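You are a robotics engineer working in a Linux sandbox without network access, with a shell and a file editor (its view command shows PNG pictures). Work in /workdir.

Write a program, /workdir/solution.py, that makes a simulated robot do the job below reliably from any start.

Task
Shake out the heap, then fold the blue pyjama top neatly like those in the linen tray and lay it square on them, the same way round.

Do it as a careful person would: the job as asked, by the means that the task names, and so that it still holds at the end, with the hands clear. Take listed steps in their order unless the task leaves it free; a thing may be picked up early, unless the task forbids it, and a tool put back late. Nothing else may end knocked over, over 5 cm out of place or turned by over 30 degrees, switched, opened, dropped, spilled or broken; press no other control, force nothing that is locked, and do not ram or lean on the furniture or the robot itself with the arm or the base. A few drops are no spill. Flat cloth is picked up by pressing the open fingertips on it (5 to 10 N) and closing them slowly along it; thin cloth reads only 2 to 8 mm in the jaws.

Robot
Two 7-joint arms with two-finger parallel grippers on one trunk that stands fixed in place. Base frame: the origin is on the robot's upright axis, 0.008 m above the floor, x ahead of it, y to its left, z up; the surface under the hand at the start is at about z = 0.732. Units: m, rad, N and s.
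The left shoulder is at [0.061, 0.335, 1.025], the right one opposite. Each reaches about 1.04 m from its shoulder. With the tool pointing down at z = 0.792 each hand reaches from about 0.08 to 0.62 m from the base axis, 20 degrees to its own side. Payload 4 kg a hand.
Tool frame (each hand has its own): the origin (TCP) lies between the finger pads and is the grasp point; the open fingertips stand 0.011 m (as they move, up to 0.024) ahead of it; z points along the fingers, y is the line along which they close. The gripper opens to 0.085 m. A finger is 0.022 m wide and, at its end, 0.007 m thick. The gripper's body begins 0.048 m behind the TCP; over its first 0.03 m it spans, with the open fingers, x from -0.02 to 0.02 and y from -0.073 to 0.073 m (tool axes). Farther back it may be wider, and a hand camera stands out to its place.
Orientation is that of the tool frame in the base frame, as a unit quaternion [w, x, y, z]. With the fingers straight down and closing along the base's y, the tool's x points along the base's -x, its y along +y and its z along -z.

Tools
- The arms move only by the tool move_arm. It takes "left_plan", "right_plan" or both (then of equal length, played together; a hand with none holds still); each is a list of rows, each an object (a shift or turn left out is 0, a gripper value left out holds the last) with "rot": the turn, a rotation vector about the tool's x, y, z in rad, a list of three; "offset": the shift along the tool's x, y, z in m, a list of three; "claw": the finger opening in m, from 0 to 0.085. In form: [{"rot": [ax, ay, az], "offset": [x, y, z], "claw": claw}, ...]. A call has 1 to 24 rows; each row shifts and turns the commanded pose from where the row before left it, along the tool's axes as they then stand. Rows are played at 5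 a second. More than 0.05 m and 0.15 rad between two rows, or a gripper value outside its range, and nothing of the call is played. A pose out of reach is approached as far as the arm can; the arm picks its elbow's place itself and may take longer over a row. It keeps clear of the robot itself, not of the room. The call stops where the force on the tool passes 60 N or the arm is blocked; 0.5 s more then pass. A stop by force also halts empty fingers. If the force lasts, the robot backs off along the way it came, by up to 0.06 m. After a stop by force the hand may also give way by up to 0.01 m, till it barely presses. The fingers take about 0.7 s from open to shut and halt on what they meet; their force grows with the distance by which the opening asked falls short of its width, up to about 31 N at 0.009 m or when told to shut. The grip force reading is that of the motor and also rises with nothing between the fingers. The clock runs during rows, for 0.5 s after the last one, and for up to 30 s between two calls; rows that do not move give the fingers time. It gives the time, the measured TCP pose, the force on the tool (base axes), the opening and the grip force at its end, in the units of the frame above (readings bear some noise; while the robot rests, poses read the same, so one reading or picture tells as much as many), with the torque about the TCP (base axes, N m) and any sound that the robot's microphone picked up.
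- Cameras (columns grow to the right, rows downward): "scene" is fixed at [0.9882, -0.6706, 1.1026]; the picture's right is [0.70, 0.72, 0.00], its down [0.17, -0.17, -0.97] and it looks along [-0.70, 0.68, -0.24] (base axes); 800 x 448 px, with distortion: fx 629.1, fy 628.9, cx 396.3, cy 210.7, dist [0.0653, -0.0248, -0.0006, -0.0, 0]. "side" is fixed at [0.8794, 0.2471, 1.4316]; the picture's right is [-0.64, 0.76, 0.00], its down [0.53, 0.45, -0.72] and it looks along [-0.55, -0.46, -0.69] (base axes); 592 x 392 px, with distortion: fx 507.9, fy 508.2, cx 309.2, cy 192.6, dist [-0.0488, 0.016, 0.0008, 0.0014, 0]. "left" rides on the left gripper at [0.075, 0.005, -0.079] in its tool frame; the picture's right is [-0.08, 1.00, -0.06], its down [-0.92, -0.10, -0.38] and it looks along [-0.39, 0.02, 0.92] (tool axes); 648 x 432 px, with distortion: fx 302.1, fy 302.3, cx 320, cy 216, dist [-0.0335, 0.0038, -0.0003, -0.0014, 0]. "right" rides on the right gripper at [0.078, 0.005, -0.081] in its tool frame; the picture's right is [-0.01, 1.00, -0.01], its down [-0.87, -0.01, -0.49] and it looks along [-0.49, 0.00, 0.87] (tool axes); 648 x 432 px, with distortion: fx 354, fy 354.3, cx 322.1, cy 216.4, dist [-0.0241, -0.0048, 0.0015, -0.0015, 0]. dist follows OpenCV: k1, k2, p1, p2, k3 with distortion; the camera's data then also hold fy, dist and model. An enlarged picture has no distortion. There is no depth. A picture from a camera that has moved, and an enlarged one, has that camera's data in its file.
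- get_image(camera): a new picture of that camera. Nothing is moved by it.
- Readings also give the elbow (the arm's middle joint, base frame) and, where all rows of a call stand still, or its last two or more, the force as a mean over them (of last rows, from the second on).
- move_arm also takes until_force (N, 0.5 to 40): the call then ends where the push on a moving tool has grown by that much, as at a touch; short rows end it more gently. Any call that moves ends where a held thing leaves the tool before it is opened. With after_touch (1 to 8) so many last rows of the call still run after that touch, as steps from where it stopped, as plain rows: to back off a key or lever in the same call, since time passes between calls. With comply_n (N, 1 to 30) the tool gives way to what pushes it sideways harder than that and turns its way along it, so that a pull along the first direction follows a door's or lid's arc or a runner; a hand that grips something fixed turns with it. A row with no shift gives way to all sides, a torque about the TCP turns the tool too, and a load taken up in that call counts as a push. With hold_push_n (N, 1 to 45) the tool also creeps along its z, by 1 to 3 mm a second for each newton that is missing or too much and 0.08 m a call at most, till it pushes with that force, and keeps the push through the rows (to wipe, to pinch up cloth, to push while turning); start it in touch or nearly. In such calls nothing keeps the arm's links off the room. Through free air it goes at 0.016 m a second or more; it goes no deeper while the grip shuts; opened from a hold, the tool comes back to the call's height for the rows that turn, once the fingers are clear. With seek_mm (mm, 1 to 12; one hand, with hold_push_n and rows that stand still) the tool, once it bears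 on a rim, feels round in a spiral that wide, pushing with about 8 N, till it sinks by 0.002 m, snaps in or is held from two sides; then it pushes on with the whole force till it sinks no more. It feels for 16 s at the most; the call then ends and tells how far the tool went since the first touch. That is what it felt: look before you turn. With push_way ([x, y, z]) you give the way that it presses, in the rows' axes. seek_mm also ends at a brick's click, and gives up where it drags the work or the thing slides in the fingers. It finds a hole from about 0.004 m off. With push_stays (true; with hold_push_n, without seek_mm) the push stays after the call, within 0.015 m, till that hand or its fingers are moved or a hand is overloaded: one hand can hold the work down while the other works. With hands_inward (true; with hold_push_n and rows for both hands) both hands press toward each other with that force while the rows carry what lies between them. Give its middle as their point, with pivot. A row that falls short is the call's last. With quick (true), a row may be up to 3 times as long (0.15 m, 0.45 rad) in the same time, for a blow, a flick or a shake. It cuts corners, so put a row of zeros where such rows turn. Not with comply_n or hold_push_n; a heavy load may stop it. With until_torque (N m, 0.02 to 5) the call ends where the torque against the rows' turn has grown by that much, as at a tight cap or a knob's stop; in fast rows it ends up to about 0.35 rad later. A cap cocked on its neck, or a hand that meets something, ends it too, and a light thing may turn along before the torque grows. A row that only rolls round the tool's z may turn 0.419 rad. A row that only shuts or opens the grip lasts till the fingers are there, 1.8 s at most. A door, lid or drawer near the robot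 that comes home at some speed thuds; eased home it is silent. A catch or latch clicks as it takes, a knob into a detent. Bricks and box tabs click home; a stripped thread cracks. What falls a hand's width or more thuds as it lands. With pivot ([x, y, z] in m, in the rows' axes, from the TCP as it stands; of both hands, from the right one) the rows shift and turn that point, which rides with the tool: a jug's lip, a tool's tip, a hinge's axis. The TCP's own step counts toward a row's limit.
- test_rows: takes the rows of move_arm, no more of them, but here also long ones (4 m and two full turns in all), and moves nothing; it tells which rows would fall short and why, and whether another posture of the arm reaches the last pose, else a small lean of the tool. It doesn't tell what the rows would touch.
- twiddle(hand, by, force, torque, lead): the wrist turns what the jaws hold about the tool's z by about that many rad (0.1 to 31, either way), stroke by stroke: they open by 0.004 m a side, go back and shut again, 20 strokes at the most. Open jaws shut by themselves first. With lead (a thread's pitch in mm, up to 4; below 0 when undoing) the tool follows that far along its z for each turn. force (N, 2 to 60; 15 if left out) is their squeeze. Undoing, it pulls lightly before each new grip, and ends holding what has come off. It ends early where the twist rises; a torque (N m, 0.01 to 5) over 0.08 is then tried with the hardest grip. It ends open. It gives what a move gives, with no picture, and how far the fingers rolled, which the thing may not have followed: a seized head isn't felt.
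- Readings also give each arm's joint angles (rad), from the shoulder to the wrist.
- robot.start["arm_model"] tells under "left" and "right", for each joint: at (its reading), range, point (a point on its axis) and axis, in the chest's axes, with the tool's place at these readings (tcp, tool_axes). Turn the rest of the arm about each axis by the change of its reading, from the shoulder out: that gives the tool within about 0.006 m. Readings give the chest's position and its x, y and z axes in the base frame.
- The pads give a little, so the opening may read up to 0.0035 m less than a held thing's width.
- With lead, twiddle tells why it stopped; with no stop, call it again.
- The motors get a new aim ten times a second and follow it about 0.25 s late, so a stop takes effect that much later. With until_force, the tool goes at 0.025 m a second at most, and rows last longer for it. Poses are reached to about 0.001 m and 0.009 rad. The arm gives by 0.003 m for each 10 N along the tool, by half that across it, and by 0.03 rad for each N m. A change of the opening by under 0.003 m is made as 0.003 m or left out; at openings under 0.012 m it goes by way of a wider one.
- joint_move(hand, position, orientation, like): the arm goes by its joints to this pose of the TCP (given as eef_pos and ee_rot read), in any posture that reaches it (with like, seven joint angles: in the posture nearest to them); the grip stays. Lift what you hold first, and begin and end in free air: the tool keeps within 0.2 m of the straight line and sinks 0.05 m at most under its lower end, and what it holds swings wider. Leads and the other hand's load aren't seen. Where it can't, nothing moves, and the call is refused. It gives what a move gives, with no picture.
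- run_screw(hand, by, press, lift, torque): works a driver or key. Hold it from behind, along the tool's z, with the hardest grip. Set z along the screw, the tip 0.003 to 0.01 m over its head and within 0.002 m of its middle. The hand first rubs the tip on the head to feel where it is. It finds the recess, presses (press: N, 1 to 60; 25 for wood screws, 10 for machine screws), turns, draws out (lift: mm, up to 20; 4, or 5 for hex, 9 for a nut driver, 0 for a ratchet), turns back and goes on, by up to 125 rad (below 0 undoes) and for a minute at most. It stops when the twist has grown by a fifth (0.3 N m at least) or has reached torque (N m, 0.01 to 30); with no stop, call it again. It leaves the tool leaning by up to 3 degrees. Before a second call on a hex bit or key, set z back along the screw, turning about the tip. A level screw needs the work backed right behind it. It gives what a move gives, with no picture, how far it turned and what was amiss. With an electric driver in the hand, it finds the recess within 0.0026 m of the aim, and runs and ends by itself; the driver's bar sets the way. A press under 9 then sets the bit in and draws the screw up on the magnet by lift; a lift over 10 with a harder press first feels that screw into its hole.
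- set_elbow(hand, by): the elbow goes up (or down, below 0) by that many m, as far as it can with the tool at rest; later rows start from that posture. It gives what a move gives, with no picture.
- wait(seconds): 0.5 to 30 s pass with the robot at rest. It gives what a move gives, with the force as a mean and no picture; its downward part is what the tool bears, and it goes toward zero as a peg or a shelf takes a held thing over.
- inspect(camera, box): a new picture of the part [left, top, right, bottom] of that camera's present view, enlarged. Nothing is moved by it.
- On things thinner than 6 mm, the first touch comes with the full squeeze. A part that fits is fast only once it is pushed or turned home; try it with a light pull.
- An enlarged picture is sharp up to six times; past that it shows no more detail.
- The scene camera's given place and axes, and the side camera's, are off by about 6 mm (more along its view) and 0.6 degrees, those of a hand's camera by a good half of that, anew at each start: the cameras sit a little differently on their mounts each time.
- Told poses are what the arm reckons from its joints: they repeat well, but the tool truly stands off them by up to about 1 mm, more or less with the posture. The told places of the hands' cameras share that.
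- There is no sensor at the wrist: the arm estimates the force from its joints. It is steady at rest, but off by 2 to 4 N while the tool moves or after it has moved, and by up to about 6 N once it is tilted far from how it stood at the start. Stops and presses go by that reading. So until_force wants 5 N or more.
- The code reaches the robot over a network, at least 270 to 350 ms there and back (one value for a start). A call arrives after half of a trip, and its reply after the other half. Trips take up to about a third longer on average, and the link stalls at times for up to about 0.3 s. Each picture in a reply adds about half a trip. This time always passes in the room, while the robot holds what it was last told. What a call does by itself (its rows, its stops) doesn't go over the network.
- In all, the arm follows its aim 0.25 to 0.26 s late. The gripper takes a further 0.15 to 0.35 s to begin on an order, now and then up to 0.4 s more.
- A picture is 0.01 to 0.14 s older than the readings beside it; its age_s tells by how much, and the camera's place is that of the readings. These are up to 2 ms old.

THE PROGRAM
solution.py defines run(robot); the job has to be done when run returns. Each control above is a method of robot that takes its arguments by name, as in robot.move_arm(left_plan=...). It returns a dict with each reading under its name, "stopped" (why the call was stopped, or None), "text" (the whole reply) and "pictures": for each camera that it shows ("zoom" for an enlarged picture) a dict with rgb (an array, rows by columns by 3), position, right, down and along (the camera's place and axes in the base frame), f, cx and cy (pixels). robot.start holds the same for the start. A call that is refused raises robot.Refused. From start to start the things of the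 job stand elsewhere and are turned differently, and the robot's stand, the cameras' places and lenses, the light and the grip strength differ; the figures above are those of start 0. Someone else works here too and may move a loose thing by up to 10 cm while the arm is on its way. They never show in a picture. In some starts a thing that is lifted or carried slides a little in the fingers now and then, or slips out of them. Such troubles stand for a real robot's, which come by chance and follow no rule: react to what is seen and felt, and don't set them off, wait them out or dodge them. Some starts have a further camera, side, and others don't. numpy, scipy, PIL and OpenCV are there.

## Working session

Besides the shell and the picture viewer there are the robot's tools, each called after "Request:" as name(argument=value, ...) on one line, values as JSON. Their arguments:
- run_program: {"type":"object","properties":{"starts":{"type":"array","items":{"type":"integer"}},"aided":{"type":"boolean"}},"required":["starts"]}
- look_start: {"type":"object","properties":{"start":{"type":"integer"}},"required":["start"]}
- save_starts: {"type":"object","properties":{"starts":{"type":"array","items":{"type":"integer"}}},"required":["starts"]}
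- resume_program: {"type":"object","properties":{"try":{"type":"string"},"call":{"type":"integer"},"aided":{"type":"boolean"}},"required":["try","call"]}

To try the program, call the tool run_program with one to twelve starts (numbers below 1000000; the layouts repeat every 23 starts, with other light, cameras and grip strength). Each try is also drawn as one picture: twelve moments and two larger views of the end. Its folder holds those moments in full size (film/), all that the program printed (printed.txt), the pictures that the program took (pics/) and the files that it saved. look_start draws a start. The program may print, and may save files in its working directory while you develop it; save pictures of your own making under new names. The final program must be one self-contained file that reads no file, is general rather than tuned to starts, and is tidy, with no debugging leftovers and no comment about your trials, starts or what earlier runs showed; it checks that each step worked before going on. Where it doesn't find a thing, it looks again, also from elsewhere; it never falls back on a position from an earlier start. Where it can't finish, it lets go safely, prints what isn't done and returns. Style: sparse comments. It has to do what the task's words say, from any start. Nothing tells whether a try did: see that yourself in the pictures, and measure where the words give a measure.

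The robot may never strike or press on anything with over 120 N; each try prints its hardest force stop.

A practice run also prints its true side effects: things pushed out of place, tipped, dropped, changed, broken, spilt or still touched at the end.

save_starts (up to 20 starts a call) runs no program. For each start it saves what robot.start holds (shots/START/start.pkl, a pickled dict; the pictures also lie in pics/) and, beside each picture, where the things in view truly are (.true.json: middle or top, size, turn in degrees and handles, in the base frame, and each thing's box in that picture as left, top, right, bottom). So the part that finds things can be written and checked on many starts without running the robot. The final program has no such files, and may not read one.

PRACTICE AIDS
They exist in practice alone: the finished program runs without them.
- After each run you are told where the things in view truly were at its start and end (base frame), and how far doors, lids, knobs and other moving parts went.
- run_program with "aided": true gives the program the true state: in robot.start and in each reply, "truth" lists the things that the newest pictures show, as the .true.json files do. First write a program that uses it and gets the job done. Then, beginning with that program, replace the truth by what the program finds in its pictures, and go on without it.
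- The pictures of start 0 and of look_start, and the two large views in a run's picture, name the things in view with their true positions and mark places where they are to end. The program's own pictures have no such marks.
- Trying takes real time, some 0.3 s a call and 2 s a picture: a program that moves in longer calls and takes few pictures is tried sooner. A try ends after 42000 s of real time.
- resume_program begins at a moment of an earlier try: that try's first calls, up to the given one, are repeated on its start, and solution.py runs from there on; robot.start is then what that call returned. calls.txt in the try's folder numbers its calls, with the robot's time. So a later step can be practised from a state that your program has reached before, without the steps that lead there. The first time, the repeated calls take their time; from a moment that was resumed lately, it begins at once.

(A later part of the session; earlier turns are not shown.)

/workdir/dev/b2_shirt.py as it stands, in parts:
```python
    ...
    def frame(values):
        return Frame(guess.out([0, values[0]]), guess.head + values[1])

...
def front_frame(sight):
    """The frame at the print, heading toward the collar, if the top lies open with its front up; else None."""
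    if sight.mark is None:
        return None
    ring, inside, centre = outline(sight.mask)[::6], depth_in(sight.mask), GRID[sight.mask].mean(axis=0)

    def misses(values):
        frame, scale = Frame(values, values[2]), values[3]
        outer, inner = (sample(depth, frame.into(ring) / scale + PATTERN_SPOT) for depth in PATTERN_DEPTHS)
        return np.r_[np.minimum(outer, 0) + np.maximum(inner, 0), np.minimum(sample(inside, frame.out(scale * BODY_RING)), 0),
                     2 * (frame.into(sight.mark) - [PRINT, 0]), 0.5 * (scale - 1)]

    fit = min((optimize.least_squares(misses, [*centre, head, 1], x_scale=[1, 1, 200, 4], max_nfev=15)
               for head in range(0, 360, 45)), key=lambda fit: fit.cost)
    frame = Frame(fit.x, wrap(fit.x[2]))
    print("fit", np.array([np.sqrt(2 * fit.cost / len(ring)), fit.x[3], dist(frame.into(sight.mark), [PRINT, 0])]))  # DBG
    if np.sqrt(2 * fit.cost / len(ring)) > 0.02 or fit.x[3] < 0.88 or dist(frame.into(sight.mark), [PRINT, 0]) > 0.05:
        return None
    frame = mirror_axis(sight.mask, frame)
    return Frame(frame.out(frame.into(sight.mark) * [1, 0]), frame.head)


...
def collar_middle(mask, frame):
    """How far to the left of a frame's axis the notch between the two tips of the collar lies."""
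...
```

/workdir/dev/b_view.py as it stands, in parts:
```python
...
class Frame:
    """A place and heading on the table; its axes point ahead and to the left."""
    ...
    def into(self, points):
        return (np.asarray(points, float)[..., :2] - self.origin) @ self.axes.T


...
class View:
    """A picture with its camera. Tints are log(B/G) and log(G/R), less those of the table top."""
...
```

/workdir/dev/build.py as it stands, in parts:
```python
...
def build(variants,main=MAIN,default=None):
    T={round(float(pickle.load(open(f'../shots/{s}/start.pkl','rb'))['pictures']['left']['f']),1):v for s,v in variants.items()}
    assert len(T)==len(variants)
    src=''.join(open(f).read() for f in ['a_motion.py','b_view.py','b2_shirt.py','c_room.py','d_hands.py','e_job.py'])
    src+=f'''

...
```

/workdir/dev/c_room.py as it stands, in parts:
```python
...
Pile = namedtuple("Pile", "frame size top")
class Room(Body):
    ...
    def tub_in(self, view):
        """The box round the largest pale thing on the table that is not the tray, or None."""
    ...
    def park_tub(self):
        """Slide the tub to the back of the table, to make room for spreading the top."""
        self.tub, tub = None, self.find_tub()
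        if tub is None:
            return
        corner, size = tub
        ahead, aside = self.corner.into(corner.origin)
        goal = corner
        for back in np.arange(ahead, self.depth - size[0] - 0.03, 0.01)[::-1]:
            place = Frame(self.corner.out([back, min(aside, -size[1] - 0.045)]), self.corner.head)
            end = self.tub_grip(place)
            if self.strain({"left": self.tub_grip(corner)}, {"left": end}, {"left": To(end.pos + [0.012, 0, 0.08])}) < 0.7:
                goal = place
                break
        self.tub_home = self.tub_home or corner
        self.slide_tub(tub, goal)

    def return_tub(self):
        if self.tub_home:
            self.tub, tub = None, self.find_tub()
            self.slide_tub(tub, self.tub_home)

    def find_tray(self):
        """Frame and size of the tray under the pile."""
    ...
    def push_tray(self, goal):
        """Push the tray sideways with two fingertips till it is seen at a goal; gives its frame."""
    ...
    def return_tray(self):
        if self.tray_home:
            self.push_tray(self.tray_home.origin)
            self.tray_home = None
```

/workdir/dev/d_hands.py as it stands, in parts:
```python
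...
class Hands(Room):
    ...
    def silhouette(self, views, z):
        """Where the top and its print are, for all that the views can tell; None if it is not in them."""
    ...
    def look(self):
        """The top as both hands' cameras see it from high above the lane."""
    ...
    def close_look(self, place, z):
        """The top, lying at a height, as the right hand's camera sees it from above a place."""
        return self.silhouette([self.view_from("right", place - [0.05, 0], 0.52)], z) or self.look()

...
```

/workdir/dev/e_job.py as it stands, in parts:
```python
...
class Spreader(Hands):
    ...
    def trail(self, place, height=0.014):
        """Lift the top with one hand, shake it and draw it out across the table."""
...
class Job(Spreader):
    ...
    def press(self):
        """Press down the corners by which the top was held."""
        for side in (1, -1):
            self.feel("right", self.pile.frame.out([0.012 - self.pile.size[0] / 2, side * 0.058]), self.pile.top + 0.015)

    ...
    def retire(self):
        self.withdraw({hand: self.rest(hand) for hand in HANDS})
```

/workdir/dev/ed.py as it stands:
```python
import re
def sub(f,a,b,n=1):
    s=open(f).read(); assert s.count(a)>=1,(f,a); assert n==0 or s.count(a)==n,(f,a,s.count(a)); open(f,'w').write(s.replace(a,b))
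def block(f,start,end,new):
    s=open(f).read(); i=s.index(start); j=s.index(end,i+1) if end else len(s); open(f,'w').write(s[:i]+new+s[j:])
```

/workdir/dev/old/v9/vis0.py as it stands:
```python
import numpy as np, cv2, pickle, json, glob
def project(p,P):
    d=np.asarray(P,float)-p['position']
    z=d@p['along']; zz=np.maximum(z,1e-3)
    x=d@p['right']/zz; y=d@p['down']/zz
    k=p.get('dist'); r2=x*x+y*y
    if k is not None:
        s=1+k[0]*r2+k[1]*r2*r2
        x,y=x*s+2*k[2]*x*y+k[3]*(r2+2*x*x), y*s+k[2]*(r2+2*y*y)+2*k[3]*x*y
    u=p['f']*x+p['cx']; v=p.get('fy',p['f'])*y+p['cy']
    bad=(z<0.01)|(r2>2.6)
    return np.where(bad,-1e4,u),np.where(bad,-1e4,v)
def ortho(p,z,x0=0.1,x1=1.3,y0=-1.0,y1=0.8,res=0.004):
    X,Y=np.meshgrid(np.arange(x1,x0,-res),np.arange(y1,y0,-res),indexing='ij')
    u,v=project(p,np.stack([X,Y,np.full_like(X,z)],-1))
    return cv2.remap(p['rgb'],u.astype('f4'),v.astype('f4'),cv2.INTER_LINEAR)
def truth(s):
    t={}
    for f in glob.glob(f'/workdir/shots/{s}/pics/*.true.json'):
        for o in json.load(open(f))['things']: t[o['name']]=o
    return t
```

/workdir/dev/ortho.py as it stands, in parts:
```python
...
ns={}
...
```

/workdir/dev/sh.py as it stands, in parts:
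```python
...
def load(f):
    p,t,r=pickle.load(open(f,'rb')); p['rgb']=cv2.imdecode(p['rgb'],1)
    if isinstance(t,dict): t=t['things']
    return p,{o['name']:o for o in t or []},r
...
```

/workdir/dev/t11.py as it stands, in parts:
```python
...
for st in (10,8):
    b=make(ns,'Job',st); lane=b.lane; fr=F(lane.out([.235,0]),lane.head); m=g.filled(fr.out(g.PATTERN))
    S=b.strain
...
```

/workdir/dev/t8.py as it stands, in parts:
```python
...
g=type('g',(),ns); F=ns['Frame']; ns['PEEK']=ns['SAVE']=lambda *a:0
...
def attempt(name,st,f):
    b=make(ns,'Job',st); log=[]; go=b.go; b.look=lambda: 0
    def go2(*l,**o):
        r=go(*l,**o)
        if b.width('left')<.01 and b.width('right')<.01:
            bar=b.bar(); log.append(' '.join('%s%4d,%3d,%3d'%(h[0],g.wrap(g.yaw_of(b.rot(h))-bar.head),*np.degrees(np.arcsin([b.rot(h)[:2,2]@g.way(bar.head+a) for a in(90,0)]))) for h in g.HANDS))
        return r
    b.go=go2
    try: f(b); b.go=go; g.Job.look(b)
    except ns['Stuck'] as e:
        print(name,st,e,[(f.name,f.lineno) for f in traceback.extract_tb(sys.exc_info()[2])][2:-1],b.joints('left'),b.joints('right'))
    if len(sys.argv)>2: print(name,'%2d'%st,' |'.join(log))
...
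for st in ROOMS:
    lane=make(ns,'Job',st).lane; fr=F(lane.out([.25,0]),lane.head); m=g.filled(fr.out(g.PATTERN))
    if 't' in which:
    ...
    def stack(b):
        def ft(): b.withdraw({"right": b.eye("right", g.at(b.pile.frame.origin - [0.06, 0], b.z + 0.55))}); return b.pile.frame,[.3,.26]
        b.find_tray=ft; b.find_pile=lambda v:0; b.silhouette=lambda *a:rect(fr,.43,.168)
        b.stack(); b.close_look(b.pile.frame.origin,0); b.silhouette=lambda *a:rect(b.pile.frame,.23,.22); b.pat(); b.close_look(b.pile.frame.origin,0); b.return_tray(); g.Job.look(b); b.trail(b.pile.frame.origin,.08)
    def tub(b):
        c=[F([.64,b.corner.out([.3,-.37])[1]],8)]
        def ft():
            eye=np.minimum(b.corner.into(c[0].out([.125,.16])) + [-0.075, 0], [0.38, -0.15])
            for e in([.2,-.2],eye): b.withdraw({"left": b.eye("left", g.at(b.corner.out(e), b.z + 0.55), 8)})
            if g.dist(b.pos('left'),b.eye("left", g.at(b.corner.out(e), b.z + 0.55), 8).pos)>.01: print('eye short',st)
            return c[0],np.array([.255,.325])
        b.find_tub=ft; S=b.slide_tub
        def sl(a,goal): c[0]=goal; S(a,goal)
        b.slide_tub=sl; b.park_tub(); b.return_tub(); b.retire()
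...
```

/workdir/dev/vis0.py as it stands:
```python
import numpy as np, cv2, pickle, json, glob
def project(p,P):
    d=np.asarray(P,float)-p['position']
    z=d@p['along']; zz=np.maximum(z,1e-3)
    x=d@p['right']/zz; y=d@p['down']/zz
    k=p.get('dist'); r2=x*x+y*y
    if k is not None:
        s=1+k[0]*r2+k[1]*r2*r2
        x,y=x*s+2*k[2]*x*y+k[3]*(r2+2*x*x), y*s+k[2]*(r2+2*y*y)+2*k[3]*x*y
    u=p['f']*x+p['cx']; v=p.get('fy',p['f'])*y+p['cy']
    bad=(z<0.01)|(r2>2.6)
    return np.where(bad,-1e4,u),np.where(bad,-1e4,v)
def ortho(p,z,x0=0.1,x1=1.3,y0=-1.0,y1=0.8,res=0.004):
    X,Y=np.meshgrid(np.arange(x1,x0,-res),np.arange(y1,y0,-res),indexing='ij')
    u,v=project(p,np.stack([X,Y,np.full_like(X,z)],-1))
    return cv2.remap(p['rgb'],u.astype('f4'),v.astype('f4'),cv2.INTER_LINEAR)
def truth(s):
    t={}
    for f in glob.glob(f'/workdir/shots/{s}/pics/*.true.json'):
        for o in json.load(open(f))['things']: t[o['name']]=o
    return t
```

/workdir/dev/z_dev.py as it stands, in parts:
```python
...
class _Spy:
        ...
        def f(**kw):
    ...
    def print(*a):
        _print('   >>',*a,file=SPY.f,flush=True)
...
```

```bash
cd /workdir/dev && sed -i 's/len(ring)) > 0.02 or/len(ring)) > 0.016 or/' b2_shirt.py && cat > t18.py <<'E'
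"""collar, tub and tray measures on stored shots"""
from data import *
exec(open('e_job.py').read(),ns); ns['PEEK']=lambda:0
np.set_printoptions(precision=3,suppress=True,linewidth=200)
for run in sys.argv[2:]:
    room=pickle.load(open(run+'/room.pkl','rb'))
    b=ns['Job'].__new__(ns['Job']); b.z=room['z']; b.depth=room['depth']; b.corner=Frame(*room['corner']); b.lane=Frame(*room['lane']); p=room['pile']; P=b.pile=Pile(Frame(p[0],p[1]),p[2],room['z']+.043)
    T=open(run+'/log.txt').read().split('\n')
    def before(key): return [(int(re.match(r'#(\d+)',T[i-1]).group(1)),l) for i,l in enumerate(T) if '>> '+key in l and T[i-1][0]=='#']
    def V(n,h):
        p,t,r=load(run+'/shot_%03d_%s.pkl'%(n,h)); return View(p,room['tints'][h]),t
    out=[]
    if 'c' in sys.argv[1]:
        for n,l in before('untidy'):
            v,t=V(n,'right'); s=b.silhouette([v],b.pile.top+.012)
            out.append('collar %.0f true %.0f'%(collar_middle(s.mask,P.frame)*1000,P.frame.into(t['blue pyjama top']['neck'])[1]*1000))
    if 'b' in sys.argv[1]:
        for n,l in before('tub')[:2]:
            v,t=V(n,'left'); f,s=b.tub_in(v); out.append(f"tub {f.origin} {f.head} {s}")
    if 't' in sys.argv[1]:
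        for n,l in before('tray')[-3:]:
            v,t=V(n,'right'); o=t.get('linen tray') or [o for k,o in t.items() if 'folded' in k][0]
            b.pile=P._replace(frame=Frame(o['centre'],P.frame.head)); b.view_from=lambda *a:v; f,s=b.find_tray()
            out.append(f"tray {f.origin-o['centre'][:2]} {f.head-o['yaw']-90:.0f} {s}")
    print(run[-7:],*out,sep=' | ')
E
python3 t18.py cb ../runs/015_start*; python3 t18.py t ../runs/015_start*;  python3 t18.py c ../runs/014_start*|tail -n 1
```

```text
start10 | collar -22 true -21 | collar -20 true -20 | tub [0.754 0.333] -7.0 [0.254 0.322] | tub [0.982 0.341] 4.0 [0.197 0.321]
start11 | tub [0.849 0.217] -10.25 [0.252 0.321] | tub [1.01  0.215] -3.75 [0.25  0.316]
start12 | collar -18 true -11 | collar -32 true -26 | collar -32 true -26 | tub [0.846 0.264] 0.0 [0.253 0.296] | tub [1.008 0.255] -2.0 [0.235 0.296]
start13 | collar -8 true 148 | tub [0.768 0.389] 5.25 [0.253 0.32 ] | tub [0.982 0.41 ] 5.75 [0.196 0.322]
start14 | tub [0.842 0.252] -17.5 [0.255 0.326] | tub [1.031 0.245] -5.0 [0.255 0.325]
start15 | collar 18 true 20 | collar 18 true 19 | tub [0.811 0.3  ] 23.0 [0.233 0.324] | tub [0.98  0.278] 3.5 [0.247 0.323]
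start16 | collar -6 true -9 | collar 0 true -9 | tub [0.785 0.316] 0.75 [0.253 0.283] | tub [1.012 0.322] 1.25 [0.234 0.28 ]
start17 | collar -4 true -8 | collar -6 true -9 | tub [0.815 0.225] -4.0 [0.254 0.324] | tub [1.017 0.205] -6.0 [0.252 0.324]
start18 | collar -18 true -21 | collar -12 true -17 | tub [0.812 0.226] 12.0 [0.256 0.326] | tub [0.996 0.184] -3.5 [0.247 0.325]
start19 | collar -8 true -9 | collar -10 true -9 | tub [0.785 0.275] -15.5 [0.256 0.326] | tub [1.001 0.268] 0.0 [0.234 0.324]
_start8 | collar -26 true -24 | collar -24 true -24 | tub [0.801 0.239] -15.75 [0.246 0.315] | tub [1.009 0.228] -2.75 [0.248 0.312]
_start9 | tub [0.814 0.221] 1.5 [0.257 0.322] | tub [1.015 0.182] -6.5 [0.252 0.325]
start10 | tray [-0.001 -0.007] -1 [0.303 0.262] | tray [-0.001 -0.007] -1 [0.303 0.263] | tray [-0.001 -0.007] -1 [0.303 0.263]
start11
start12 | tray [-0.004  0.001] 0 [0.305 0.266] | tray [-0.007 -0.003] -1 [0.306 0.267] | tray [-0.006 -0.003] -1 [0.306 0.266]
start13 | tray [-0.001  0.002] 1 [0.303 0.264] | tray [-0.001  0.002] 0 [0.305 0.266] | tray [-0.     0.002] 0 [0.305 0.265]
start14 | tray [-0.006 -0.002] -2 [0.309 0.268] | tray [-0.006 -0.002] -2 [0.308 0.268] | tray [-0.006 -0.002] -2 [0.308 0.268]
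start15 | tray [ 0.001 -0.   ] -0 [0.305 0.265] | tray [ 0.001 -0.001] -0 [0.307 0.266] | tray [ 0.001 -0.001] -1 [0.306 0.266]
start16 | tray [0.004 0.003] 0 [0.304 0.264] | tray [0.004 0.003] 0 [0.305 0.264] | tray [0.004 0.003] -1 [0.306 0.265]
start17 | tray [-0.008 -0.005] -1 [0.3   0.261] | tray [-0.007 -0.006] -1 [0.302 0.263] | tray [-0.007 -0.006] -2 [0.302 0.262]
start18 | tray [-0.002  0.003] -0 [0.303 0.263] | tray [-0.002  0.003] -0 [0.303 0.264] | tray [-0.004  0.004] -0 [0.304 0.264]
start19 | tray [-0.002 -0.001] 0 [0.305 0.266] | tray [-0.002 -0.001] 0 [0.307 0.267] | tray [-0.001 -0.002] 0 [0.306 0.267]
_start8 | tray [ 0.002 -0.   ] -0 [0.304 0.264] | tray [ 0.001 -0.001] -0 [0.305 0.265] | tray [ 0.002 -0.   ] -0 [0.305 0.265]
_start9
_start9
```

```bash
cd /workdir/dev && sed -i 's/self.depth - size\[0\] - 0.03, 0.01/self.depth - size[0] - 0.04, 0.01/' c_room.py && cat > x5.py <<'E'
from build import *
V=dict(attempts=2,accept=9,narrow=0.017,taper=1,edge=0.03,packet_gap=0.055,packet_stretch=0.014)
if __name__=='__main__':
    T={}
    for i,s in enumerate([0,1,2,3,4,5,6,7,9,11,13,14]):
        T[s]=dict(V,narrow=(0.013,0.021)[i%2],packet_stretch=(0.012,0.022)[i//2%2],packet_gap=(0.045,0.055)[i//6])
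    build(T)
E
python3 - <<'E'
from ed import *
f='t8.py'
sub(f,'from x4','from x5')
block(f,"        b.stack(); b.close","    def tub","""        b.push_tray(b.lane.out([b.lane.into(b.pile.frame.origin)[0], -0.32])); b.stack(); b.close_look(b.pile.frame.origin,0); b.press(); b.close_look(b.pile.frame.origin,0); b.return_tray(); g.Job.look(b); b.trail(b.pile.frame.origin,.08)
""")
sub(f,".43,.168)\n",".43,.158)\n")
block(f,"    def tub","    if 'b' in","""    def tub(b):
        c=[F([.64,b.corner.out([.3,-.37])[1]],8)]; b.tub=None
        b.tub_in=lambda v:(F(c[0].out([.125,.16]),c[0].head),np.array([.25,.32])); S=b.slide_tub
        def sl(a,goal): c[0]=goal; S(a,goal)
        b.slide_tub=sl; b.park_tub(); print(st,b.lane.into(b.tub[0].origin)); b.return_tub(); b.retire()
""")
sub(f,"go=b.go; b.look","go=b.go; b.tub=F(b.lane.out([.47,0]),b.lane.head),np.array([.25,.32]); b.look")
sub(f,"lane.out([.25,0])","lane.out([.235,0])")
E
time python3 t8.py tphbs
```

```text
Traceback (most recent call last):
  File "/workdir/dev/t8.py", line 23, in <module>
    lane=make(ns,'Job',st).lane; fr=F(lane.out([.235,0]),lane.head); m=g.filled(fr.out(g.PATTERN))
         ~~~~^^^^^^^^^^^^^
  File "/workdir/dev/mock.py", line 35, in make
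    b.find_lane(); b.silhouette=lambda *a:None; b.view=lambda h:None; b.look(); return b
                                                                      ~~~~~~^^
  File "sol", line 798, in look
Stuck: the blue top was not found

real	0m0.637s
user	0m0.778s
sys	0m0.060s
```

```bash
cd /workdir/dev && sed -i 's/b.silhouette=lambda \*a:None/b.silhouette=lambda *a:1/' mock.py && sed -i 's/g.PATTERN)/g.SLEEVES_OUT)/' t8.py && time python3 t8.py tphbs
```

```text
8 [0.49 0.01]
9 [0.48 0.  ]
   BARRED the wall or the tub 7
10 [0.5  0.09]
11 [0.5 0. ]
12 [0.5  0.02]
13 [0.5 0.1]
14 [0.47 0.01]
15 [0.51 0.06]
   BARRED the wall or the tub 7
16 [0.5  0.04]
17 [0.48 0.02]
   BARRED the wall or the tub 7
18 [0.51 0.01]
19 [0.5  0.04]
real	0m56.887s
user	0m53.846s
sys	0m3.230s
```

```bash
cd /workdir/dev && python3 x5.py
```

```text
(no output)
```

Request:
run_program(starts=[0,1,2,3,4,5,6,7,9,11,13,14], aided=true)

```text
start 0: the program ran to its end; ended at 445 s after 171 calls; force stops 0; side effects: none; picture: runs/017_start0/film.png
truly, at the start (base frame, m): blue pyjama top middle [0.64, -0.132, 0.763], its own corners (two of the hem, then the upper outer ends) [[0.722, -0.093, 0.733], [0.621, -0.112, 0.733], [0.549, -0.107, 0.733], [0.67, -0.189, 0.733]], the middle of its top edge [0.547, -0.151, 0.738], 19% lying open; folded green pyjama top middle [0.614, -0.355, 0.768], turned -100.0 degrees; folded pink pyjama top middle [0.611, -0.369, 0.747], turned -102.0 degrees; linen tray middle [0.612, -0.36, 0.737], turned -101.0 degrees
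truly, at the end (base frame, m): blue pyjama top middle [0.612, -0.356, 0.789], its own corners (two of the hem, then the upper outer ends) [[0.691, -0.319, 0.792], [0.677, -0.412, 0.786], [0.679, -0.346, 0.79], [0.656, -0.364, 0.783]], the middle of its top edge [0.728, -0.382, 0.778], 31% lying open
real 3490

start 1: the program ran to its end; ended at 485 s after 190 calls; force stops 0; side effects: none; picture: runs/017_start1/film.png
truly, at the start (base frame, m): blue pyjama top middle [0.591, -0.058, 0.773], its own corners (two of the hem, then the upper outer ends) [[0.508, -0.096, 0.744], [0.53, -0.057, 0.744], [0.557, 0.04, 0.748], [0.648, -0.113, 0.745]], the middle of its top edge [0.619, 0.013, 0.759], 22% lying open; folded green pyjama top middle [0.601, -0.392, 0.779], turned -112.0 degrees; folded pink pyjama top middle [0.596, -0.396, 0.758], turned -115.0 degrees; linen tray middle [0.598, -0.396, 0.748], turned -114.0 degrees
truly, at the end (base frame, m): blue pyjama top middle [0.598, -0.387, 0.803], its own corners (two of the hem, then the upper outer ends) [[0.697, -0.351, 0.8], [0.645, -0.458, 0.797], [0.656, -0.426, 0.803], [0.654, -0.404, 0.804]], the middle of its top edge [0.701, -0.429, 0.791], 29% lying open
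real 3715

start 2: the program ran to its end; ended at 618 s after 223 calls; force stops 0; side effects: none; picture: runs/017_start2/film.png
truly, at the start (base frame, m): blue pyjama top middle [0.649, -0.071, 0.767], its own corners (two of the hem, then the upper outer ends) [[0.652, -0.124, 0.738], [0.636, -0.078, 0.739], [0.651, 0.036, 0.74], [0.734, -0.121, 0.738]], the middle of its top edge [0.613, -0.029, 0.769], 20% lying open; folded green pyjama top middle [0.619, -0.458, 0.773], turned -101.0 degrees; folded pink pyjama top middle [0.616, -0.472, 0.752], turned -103.0 degrees; wash tub middle [0.774, 0.263, 0.782], turned -102.0 degrees; linen tray middle [0.617, -0.463, 0.742], turned -102.0 degrees
truly, at the end (base frame, m): blue pyjama top middle [0.616, -0.446, 0.797], its own corners (two of the hem, then the upper outer ends) [[0.699, -0.392, 0.788], [0.681, -0.515, 0.795], [0.678, -0.42, 0.802], [0.689, -0.455, 0.788]], the middle of its top edge [0.728, -0.473, 0.785], 30% lying open
real 4647

start 3: the program ran to its end; ended at 401 s after 159 calls; force stops 0; side effects: none; picture: runs/017_start3/film.png
truly, at the start (base frame, m): blue pyjama top middle [0.63, -0.088, 0.774], its own corners (two of the hem, then the upper outer ends) [[0.634, -0.141, 0.744], [0.621, -0.09, 0.744], [0.647, 0.022, 0.75], [0.704, -0.124, 0.743]], the middle of its top edge [0.595, -0.059, 0.788], 19% lying open; folded green pyjama top middle [0.635, -0.352, 0.778], turned -94.0 degrees; folded pink pyjama top middle [0.633, -0.362, 0.757], turned -97.0 degrees; linen tray middle [0.633, -0.357, 0.748], turned -96.0 degrees
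truly, at the end (base frame, m): blue pyjama top middle [0.633, -0.346, 0.802], its own corners (two of the hem, then the upper outer ends) [[0.723, -0.293, 0.809], [0.703, -0.454, 0.788], [0.689, -0.316, 0.821], [0.694, -0.342, 0.795]], the middle of its top edge [0.748, -0.352, 0.789], 31% lying open
real 2994

start 4: the program ran to its end; ended at 601 s after 200 calls; force stops 0; side effects: none; picture: runs/017_start4/film.png
truly, at the start (base frame, m): blue pyjama top middle [0.589, -0.024, 0.767], its own corners (two of the hem, then the upper outer ends) [[0.644, 0.014, 0.74], [0.575, -0.023, 0.74], [0.522, -0.119, 0.74], [0.468, -0.039, 0.745]], the middle of its top edge [0.604, -0.049, 0.784], 21% lying open; folded green pyjama top middle [0.608, -0.401, 0.775], turned -88.0 degrees; folded pink pyjama top middle [0.609, -0.408, 0.754], turned -90.0 degrees
truly, at the end (base frame, m): blue pyjama top middle [0.637, 0.033, 0.748], its own corners (two of the hem, then the upper outer ends) [[0.435, 0.199, 0.753], [0.425, -0.099, 0.752], [0.721, -0.136, 0.74], [0.677, 0.219, 0.762]], the middle of its top edge [0.814, 0.049, 0.742], 78% lying open
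real 4743

start 5: the program ran to its end; ended at 721 s after 282 calls; force stops 0; side effects: none; picture: runs/017_start5/film.png
truly, at the start (base frame, m): blue pyjama top middle [0.625, -0.078, 0.774], its own corners (two of the hem, then the upper outer ends) [[0.719, -0.053, 0.751], [0.628, -0.063, 0.751], [0.476, -0.03, 0.75], [0.7, -0.138, 0.75]], the middle of its top edge [0.53, -0.063, 0.755], 25% lying open; folded green pyjama top middle [0.676, -0.424, 0.785], turned -65.0 degrees; folded pink pyjama top middle [0.679, -0.433, 0.764], turned -68.0 degrees; linen tray middle [0.677, -0.429, 0.755], turned -67.0 degrees; wash tub middle [0.771, 0.28, 0.794], turned -72.0 degrees
truly, at the end (base frame, m): blue pyjama top middle [0.678, -0.442, 0.811], its own corners (two of the hem, then the upper outer ends) [[0.743, -0.385, 0.803], [0.776, -0.461, 0.801], [0.713, -0.422, 0.823], [0.687, -0.419, 0.822]], the middle of its top edge [0.782, -0.4, 0.797], 27% lying open
real 4842

start 6: the program ran to its end; ended at 450 s after 168 calls; force stops 0; side effects: none; picture: runs/017_start6/film.png
truly, at the start (base frame, m): blue pyjama top middle [0.644, -0.067, 0.757], its own corners (two of the hem, then the upper outer ends) [[0.588, -0.1, 0.732], [0.65, -0.102, 0.732], [0.727, -0.142, 0.741], [0.62, -0.011, 0.732]], the middle of its top edge [0.748, -0.123, 0.736], 19% lying open; folded green pyjama top middle [0.664, -0.447, 0.767], turned -93.0 degrees; wash tub middle [0.786, 0.307, 0.776], turned -88.0 degrees; folded pink pyjama top middle [0.662, -0.458, 0.746], turned -96.0 degrees; linen tray middle [0.663, -0.452, 0.736], turned -94.0 degrees
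truly, at the end (base frame, m): blue pyjama top middle [0.662, -0.44, 0.794], its own corners (two of the hem, then the upper outer ends) [[0.756, -0.394, 0.787], [0.735, -0.499, 0.793], [0.728, -0.426, 0.796], [0.705, -0.456, 0.782]], the middle of its top edge [0.768, -0.434, 0.779], 29% lying open
real 3624

start 7: the program ran to its end; ended at 462 s after 170 calls; force stops 0; side effects: none; picture: runs/017_start7/film.png
truly, at the start (base frame, m): blue pyjama top middle [0.603, -0.003, 0.78], its own corners (two of the hem, then the upper outer ends) [[0.588, 0.056, 0.749], [0.609, 0.018, 0.75], [0.638, -0.035, 0.749], [0.489, -0.003, 0.749]], the middle of its top edge [0.64, -0.055, 0.767], 20% lying open; folded green pyjama top middle [0.645, -0.318, 0.784], turned -78.0 degrees; folded pink pyjama top middle [0.648, -0.322, 0.763], turned -80.0 degrees; linen tray middle [0.645, -0.323, 0.754], turned -79.0 degrees
truly, at the end (base frame, m): blue pyjama top middle [0.645, -0.319, 0.808], its own corners (two of the hem, then the upper outer ends) [[0.714, -0.236, 0.796], [0.722, -0.344, 0.812], [0.704, -0.314, 0.8], [0.677, -0.316, 0.799]], the middle of its top edge [0.752, -0.289, 0.797], 29% lying open
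real 3506

start 9: the program ran to its end; ended at 549 s after 209 calls; force stops 0; side effects: none; picture: runs/017_start9/film.png
truly, at the start (base frame, m): blue pyjama top middle [0.631, -0.132, 0.771], its own corners (two of the hem, then the upper outer ends) [[0.7, -0.181, 0.74], [0.673, -0.129, 0.739], [0.619, -0.02, 0.739], [0.614, -0.217, 0.739]], the middle of its top edge [0.621, -0.182, 0.74], 22% lying open; folded green pyjama top middle [0.584, -0.491, 0.774], turned -68.0 degrees; folded pink pyjama top middle [0.585, -0.503, 0.753], turned -71.0 degrees; linen tray middle [0.584, -0.496, 0.743], turned -69.0 degrees
truly, at the end (base frame, m): blue pyjama top middle [0.582, -0.488, 0.799], its own corners (two of the hem, then the upper outer ends) [[0.641, -0.411, 0.794], [0.675, -0.483, 0.797], [0.612, -0.45, 0.799], [0.626, -0.487, 0.796]], the middle of its top edge [0.689, -0.453, 0.786], 28% lying open
real 4154

start 11: the program ran to its end; ended at 837 s after 268 calls; force stops 0; side effects: none; picture: runs/017_start11/film.png
truly, at the start (base frame, m): blue pyjama top middle [0.636, -0.103, 0.768], its own corners (two of the hem, then the upper outer ends) [[0.636, -0.046, 0.736], [0.65, -0.088, 0.736], [0.647, -0.184, 0.736], [0.546, -0.061, 0.736]], the middle of its top edge [0.663, -0.158, 0.752], 20% lying open; wash tub middle [0.85, 0.208, 0.78], turned -100.0 degrees; folded green pyjama top middle [0.575, -0.434, 0.771], turned -76.0 degrees; folded pink pyjama top middle [0.577, -0.439, 0.75], turned -79.0 degrees
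truly, at the end (base frame, m): blue pyjama top middle [0.631, 0.021, 0.742], its own corners (two of the hem, then the upper outer ends) [[0.459, 0.114, 0.737], [0.439, -0.084, 0.736], [0.741, -0.118, 0.736], [0.686, 0.165, 0.746]], the middle of its top edge [0.782, 0.051, 0.738], 68% lying open
real 6668

start 13: the program ran to its end; ended at 576 s after 216 calls; force stops 0; side effects: none; picture: runs/017_start13/film.png
truly, at the start (base frame, m): blue pyjama top middle [0.652, 0.081, 0.765], its own corners (two of the hem, then the upper outer ends) [[0.706, 0.095, 0.745], [0.689, 0.119, 0.732], [0.573, 0.104, 0.732], [0.718, 0.125, 0.732]], the middle of its top edge [0.675, 0.059, 0.735], 16% lying open; folded green pyjama top middle [0.705, -0.36, 0.767], turned -105.0 degrees; folded pink pyjama top middle [0.7, -0.364, 0.746], turned -107.0 degrees; linen tray middle [0.703, -0.364, 0.736], turned -106.0 degrees; wash tub middle [0.766, 0.39, 0.776], turned -84.0 degrees
truly, at the end (base frame, m): blue pyjama top middle [0.696, -0.356, 0.793], its own corners (two of the hem, then the upper outer ends) [[0.786, -0.325, 0.787], [0.751, -0.426, 0.782], [0.736, -0.386, 0.794], [0.736, -0.371, 0.8]], the middle of its top edge [0.804, -0.393, 0.779], 29% lying open
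real 4329

start 14: the program ran to its end; ended at 448 s after 173 calls; force stops 0; side effects: none; picture: runs/017_start14/film.png
truly, at the start (base frame, m): blue pyjama top middle [0.663, -0.14, 0.762], its own corners (two of the hem, then the upper outer ends) [[0.731, -0.15, 0.733], [0.71, -0.131, 0.733], [0.629, -0.075, 0.733], [0.728, -0.206, 0.733]], the middle of its top edge [0.68, -0.168, 0.734], 19% lying open; folded green pyjama top middle [0.628, -0.378, 0.768], turned -116.0 degrees; folded pink pyjama top middle [0.622, -0.381, 0.747], turned -119.0 degrees; linen tray middle [0.625, -0.382, 0.737], turned -118.0 degrees
truly, at the end (base frame, m): blue pyjama top middle [0.625, -0.372, 0.792], its own corners (two of the hem, then the upper outer ends) [[0.71, -0.373, 0.782], [0.664, -0.45, 0.78], [0.658, -0.401, 0.793], [0.656, -0.385, 0.799]], the middle of its top edge [0.732, -0.423, 0.779], 29% lying open
real 3466
```

```bash
cd /workdir/dev; cat > pk.py <<'E'
"""shots of the untidiness looks: pk.py first|last|all runs"""
import re,sys
for run in sys.argv[2:]:
    L=open(run+'/log.txt').read().split('\n')
    ix=[i for i,l in enumerate(L) if '>> untidy' in l]
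    for i in {'first':ix[:1],'last':ix[-1:],'all':ix}[sys.argv[1]]:
        print(run+'/shot_%03d_right.pkl'%int(re.match(r'#(\d+)',L[i-1]).group(1)))
E
for s in 0 1 2 3 4 5 6 7 9 11 13 14; do echo == $s; grep '>>' ../runs/017_start$s/log.txt | tail -n +2 | grep -vE 'tray|fit|print share|tub \[' | cut -c7-120; done; python3 meas.py $(python3 pk.py all ../runs/017_start{0,1,2,3,5,6,7,9,13,14}) | sed 's/ hem.*thick/ thick/'; python3 meas.py $(python3 pk.py last ../runs/017_start{0,1,2,3,5,6,7,9,13,14}) >/dev/null
```

```text
== 0
rumple [ 0.019 -0.014 -0.007 -0.007]
rumple [-0.014 -0.013 -0.038 -0.007]
edge [-0.001  0.006  0.003 -0.   ]
edge [-0.002  0.003  0.005  0.002]
strip [0.432 0.177] -3.0 0.9242149512277775 0.04299999999999993 0.041632944363855895
untidy [ 0.147  0.287 -0.032  0.428  0.115  0.715  0.727 -0.022 -0.311  0.633  0.659  0.219]
untidy [ 0.213  0.274  0.034  0.455  0.247  0.729  0.654 -0.033 -0.186  0.665  0.704  0.168]
== 1
BARRED the wall or the tub 7
rumple [-0.013 -0.018 -0.028 -0.006]
edge [ 0.001  0.004  0.006 -0.001]
edge [-0.001  0.002  0.004  0.003]
strip [0.44  0.172] 0.0 0.900528541226214 0.04300000000000004 0.041472460125804855
untidy [ 0.246  0.715  0.046  0.181  0.292  0.895  0.002 -0.128 -0.034  0.986  0.428  0.21 ]
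untidy [ 0.246  0.699  0.105  0.195  0.351  0.894  0.009 -0.122 -0.015  0.961  0.465  0.153]
== 2
rumple [-0.002 -0.009 -0.007 -0.005]
edge [ 0.     0.02   0.02  -0.007]
Trying again: a side was not folded straight
rumple [-0.002 -0.006 -0.021 -0.002]
edge [ 0.014  0.003 -0.004 -0.001]
edge [ 0.003  0.005 -0.01   0.001]
strip [0.427 0.172] -1.25 0.9357772073577737 0.04289999999999994 0.03641984984150681
untidy [ 0.277  0.96   0.207  0.252  0.484  1.213  0.191 -0.572 -0.442  1.062  0.459  0.252]
untidy [ 0.263  1.025  0.083  0.243  0.345  1.268  0.136 -0.59  -0.689  1.159  0.49   0.09 ]
== 3
rumple [-0.015 -0.014 -0.022 -0.006]
edge [0.002 0.004 0.005 0.001]
edge [-0.001  0.003 -0.001  0.005]
strip [0.444 0.162] 1.0 0.9588226464355323 0.04300000000000004 0.044971238872546615
untidy [ 0.672  1.054  0.06   0.712  0.732  1.766 -0.392 -0.137  0.186  0.935  0.743  0.362]
untidy [ 0.672  1.067  0.072  0.706  0.745  1.773 -0.454 -0.159  0.174  0.956  0.733  0.285]
== 4
Trying again: the top slipped from the fingers
rumple [-0.008 -0.01  -0.015 -0.005]
edge [ 0.004  0.013  0.014 -0.009]
Trying again: the top slipped from the fingers
rumple [-0.002 -0.011 -0.018 -0.007]
edge [0.007 0.005 0.004 0.002]
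edge [ 0.004  0.016 -0.01   0.007]
Trying again: a side was not folded straight
Not done: the top does not lie neatly folded on the pile
== 5
rumple [ 0.027 -0.014  0.008 -0.006]
rumple [-0.014 -0.014 -0.039 -0.006]
edge [ 0.003  0.002  0.    -0.   ]
edge [ 0.006  0.004 -0.003  0.002]
strip [0.438 0.168] 0.0 0.8851904600901686 0.04169999999999996 0.04281975315431186
untidy [ 0.186 -0.413 -0.32   0.576 -0.134  0.164  0.343  0.385  0.818  0.246  0.884  0.147]
untidy [ 0.186 -0.413 -0.217  0.576 -0.031  0.164  0.346  0.427  0.718  0.278  0.884  0.148]
rumple [-0.016 -0.009 -0.016  0.   ]
rumple [-0.014 -0.008 -0.041 -0.007]
edge [0.001 0.004 0.003 0.002]
edge [ 0.006  0.01  -0.005  0.004]
strip [0.437 0.174] 0.0 0.8731064582619626 0.04189999999999994 0.043851097439314035
untidy [ 0.282 -0.385 -0.26   0.157  0.022 -0.228  0.439  0.177  0.138  0.242  0.561  0.118]
untidy [ 0.21  -0.385 -0.19   0.14   0.02  -0.245  0.49   0.16   0.128  0.223  0.486  0.146]
Not done: the top does not lie neatly folded on the pile
== 6
rumple [0.035 0.001 0.014 0.003]
rumple [-0.008 -0.    -0.026 -0.002]
edge [ 0.011  0.006 -0.     0.004]
edge [ 0.005  0.008 -0.01   0.004]
strip [0.435 0.18 ] 4.0 0.8838982678208592 0.042300000000000004 0.0346441007101943
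untidy [ 0.546  0.609 -0.178  0.013  0.368  0.621 -0.044 -0.122  0.128  0.579  0.149  0.174]
untidy [ 0.492  0.602 -0.114  0.019  0.378  0.621 -0.034 -0.119  0.236  0.573  0.159  0.163]
== 7
rumple [ 0.022 -0.011 -0.006 -0.006]
rumple [-0.018 -0.003 -0.032 -0.004]
edge [ 0.001  0.005  0.007 -0.004]
edge [-0.003  0.013  0.003  0.001]
strip [0.438 0.164] 7.5 0.9096457264703219 0.042200000000000015 0.03822488515957956
untidy [ 0.298  0.175 -0.06   0.301  0.237  0.476  0.392  0.326  0.178  0.392  0.589  0.392]
untidy [ 0.235  0.159 -0.17   0.285  0.065  0.444  0.438  0.295  0.379  0.313  0.563  0.157]
== 9
rumple [ 0.021 -0.01  -0.001 -0.001]
rumple [-0.018 -0.009 -0.044 -0.001]
edge [ 0.004  0.002 -0.003  0.001]
edge [ 0.009  0.009 -0.017  0.001]
Trying again: a side was not folded straight
rumple [-0.018 -0.013 -0.043  0.002]
edge [0.005 0.003 0.002 0.002]
edge [ 0.01   0.004 -0.007  0.002]
strip [0.439 0.178] -1.5 0.9125402086531186 0.04279999999999995 0.04632701017079344
untidy [ 0.343  0.131  0.005  0.185  0.348  0.316  0.265 -0.273 -0.467  0.631  0.417  0.225]
untidy [ 0.3    0.117 -0.021  0.2    0.28   0.318  0.292 -0.274 -0.248  0.608  0.442  0.081]
== 11
Trying again: the top slipped from the fingers
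BARRED the wall or the tub 7
rumple [-0.003 -0.01   0.001 -0.006]
rumple [-0.016 -0.008 -0.029 -0.007]
edge [ 0.015  0.005 -0.004  0.001]
edge [ 0.013  0.004 -0.022  0.002]
Trying again: the fingers caught no cloth
rumple [ 0.047 -0.009  0.017 -0.008]
rumple [-0.007 -0.    -0.022 -0.005]
edge [ 0.011  0.003 -0.005 -0.001]
edge [ 0.013  0.003 -0.015  0.003]
Trying again: a side was not folded straight
Not done: the top does not lie neatly folded on the pile
== 13
rumple [ 0.022 -0.024 -0.001 -0.004]
rumple [-0.021 -0.011 -0.036 -0.002]
edge [ 0.013  0.002 -0.007  0.   ]
edge [ 0.004  0.005 -0.015 -0.001]
Trying again: a side was not folded straight
rumple [-0.012 -0.018 -0.026 -0.006]
edge [ 0.014  0.003 -0.003  0.001]
edge [ 0.005  0.013 -0.012  0.004]
strip [0.433 0.172] 2.25 0.9120978792630166 0.043300000000000005 0.04294649087567193
untidy [ 0.234  0.124  0.088  0.185  0.322  0.31   0.258 -0.333 -0.562  0.477  0.381  0.201]
untidy [ 0.234  0.123  0.052  0.187  0.286  0.31   0.189 -0.311 -0.76   0.394  0.318  0.103]
== 14
Trying again: the top slipped from the fingers
rumple [ 0.019 -0.015 -0.006 -0.006]
rumple [-0.022 -0.015 -0.047 -0.004]
edge [ 0.007  0.003 -0.003 -0.002]
edge [ 0.002  0.006 -0.006  0.002]
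strip [0.446 0.176] -6.0 0.8746601250345867 0.04249999999999998 0.0496396039636855
untidy [ 0.491  0.261  0.033  0.332  0.524  0.593  0.483 -0.082  0.145  0.472  0.68   0.177]
untidy [ 0.42   0.262  0.07   0.332  0.49   0.594  0.527 -0.097  0.144  0.475  0.679  0.12 ]
0_135      gre dsize [-2. 12.] turn -4 fill 0.91 far,near,l,r [ 0. -0.  7. 11.] w 178 187 199 207 neck [115.  -7.] thick 32 0.3
0_145      gre dsize [-0. 13.] turn -2 fill 0.91 far,near,l,r [ 0.  3.  7. 11.] w 180 188 199 207 neck [115.  -7.] thick 30 0.3
1_154      gre dsize [ 1. 19.] turn 2 fill 0.88 far,near,l,r [ 1.  6. 19.  5.] w 175 189 208 210 neck [107.   4.] thick 36 0.29
1_164      gre dsize [ 2. 19.] turn 0 fill 0.88 far,near,l,r [ 1.  7. 18.  5.] w 177 189 207 210 neck [107.   4.] thick 36 0.29
2_187      gre dsize [ 3. 25.] turn 0 fill 0.88 far,near,l,r [-1. 11. 30. -1.] w 176 192 210 219 neck [111.  -2.] thick 41 0.3
2_197      gre dsize [-0. 26.] turn 0 fill 0.88 far,near,l,r [-2.  7. 31. -1.] w 176 193 210 220 neck [110.  -1.] thick 39 0.31
3_123      gre dsize [ 9. 37.] turn 5 fill 0.86 far,near,l,r [12.  4. 28. 16.] w 184 203 224 233 neck [113.  11.] thick 39 0.31
3_133      gre dsize [10. 37.] turn 6 fill 0.86 far,near,l,r [11.  5. 28. 16.] w 185 204 225 233 neck [114.  10.] thick 39 0.32
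5_121      gre dsize [-10.  -2.] turn 1 fill 0.91 far,near,l,r [  3.  -8. -13.  17.] w 162 173 181 194 neck [108.   3.] thick 33 0.27
5_131      gre dsize [-8. -2.] turn 1 fill 0.91 far,near,l,r [  3.  -6. -13.  17.] w 164 172 181 194 neck [108.   3.] thick 33 0.27
5_245      gre dsize [-10. -10.] turn -0 fill 0.94 far,near,l,r [  1.  -7. -13.   6.] w 165 170 177 182 neck [108.  -8.] thick 37 0.26
5_255      gre dsize [ -9. -10.] turn -2 fill 0.95 far,near,l,r [  1.  -5. -13.   6.] w 168 171 178 182 neck [109.  -9.] thick 37 0.27
6_132      gre dsize [-5. 14.] turn 4 fill 0.92 far,near,l,r [11. -5. 21. -5.] w 184 194 201 206 neck [103.  13.] thick 49 0.28
6_142      gre dsize [-3. 14.] turn 4 fill 0.91 far,near,l,r [10. -4. 21. -5.] w 184 194 200 206 neck [103.  13.] thick 49 0.29
7_134      gre dsize [-3.  8.] turn -2 fill 0.91 far,near,l,r [ 2. -0.  2.  9.] w 179 185 197 201 neck [111.   9.] thick 36 0.28
7_144      gre dsize [-6.  8.] turn -2 fill 0.92 far,near,l,r [ 3. -3.  2.  9.] w 177 185 196 200 neck [111.   9.] thick 36 0.29
9_166      gre dsize [3. 2.] turn -2 fill 0.90 far,near,l,r [ 5.  2.  7. -1.] w 171 179 188 193 neck [108.  -6.] thick 37 0.27
9_176      gre dsize [1. 3.] turn 0 fill 0.91 far,near,l,r [ 4.  3.  8. -1.] w 170 179 188 193 neck [107.  -6.] thick 37 0.28
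13_180     gre dsize [3. 6.] turn 0 fill 0.90 far,near,l,r [3. 6. 7. 2.] w 173 181 195 199 neck [107. -12.] thick 40 0.28
13_190     gre dsize [1. 7.] turn 0 fill 0.91 far,near,l,r [2. 4. 7. 2.] w 174 182 195 199 neck [107. -11.] thick 39 0.29
14_137     gre dsize [2. 9.] turn 0 fill 0.91 far,near,l,r [4. 4. 7. 8.] w 172 182 196 196 neck [114.   3.] thick 38 0.28
14_147     gre dsize [3. 9.] turn 0 fill 0.91 far,near,l,r [3. 5. 7. 8.] w 173 182 196 196 neck [114.   3.] thick 37 0.29
```

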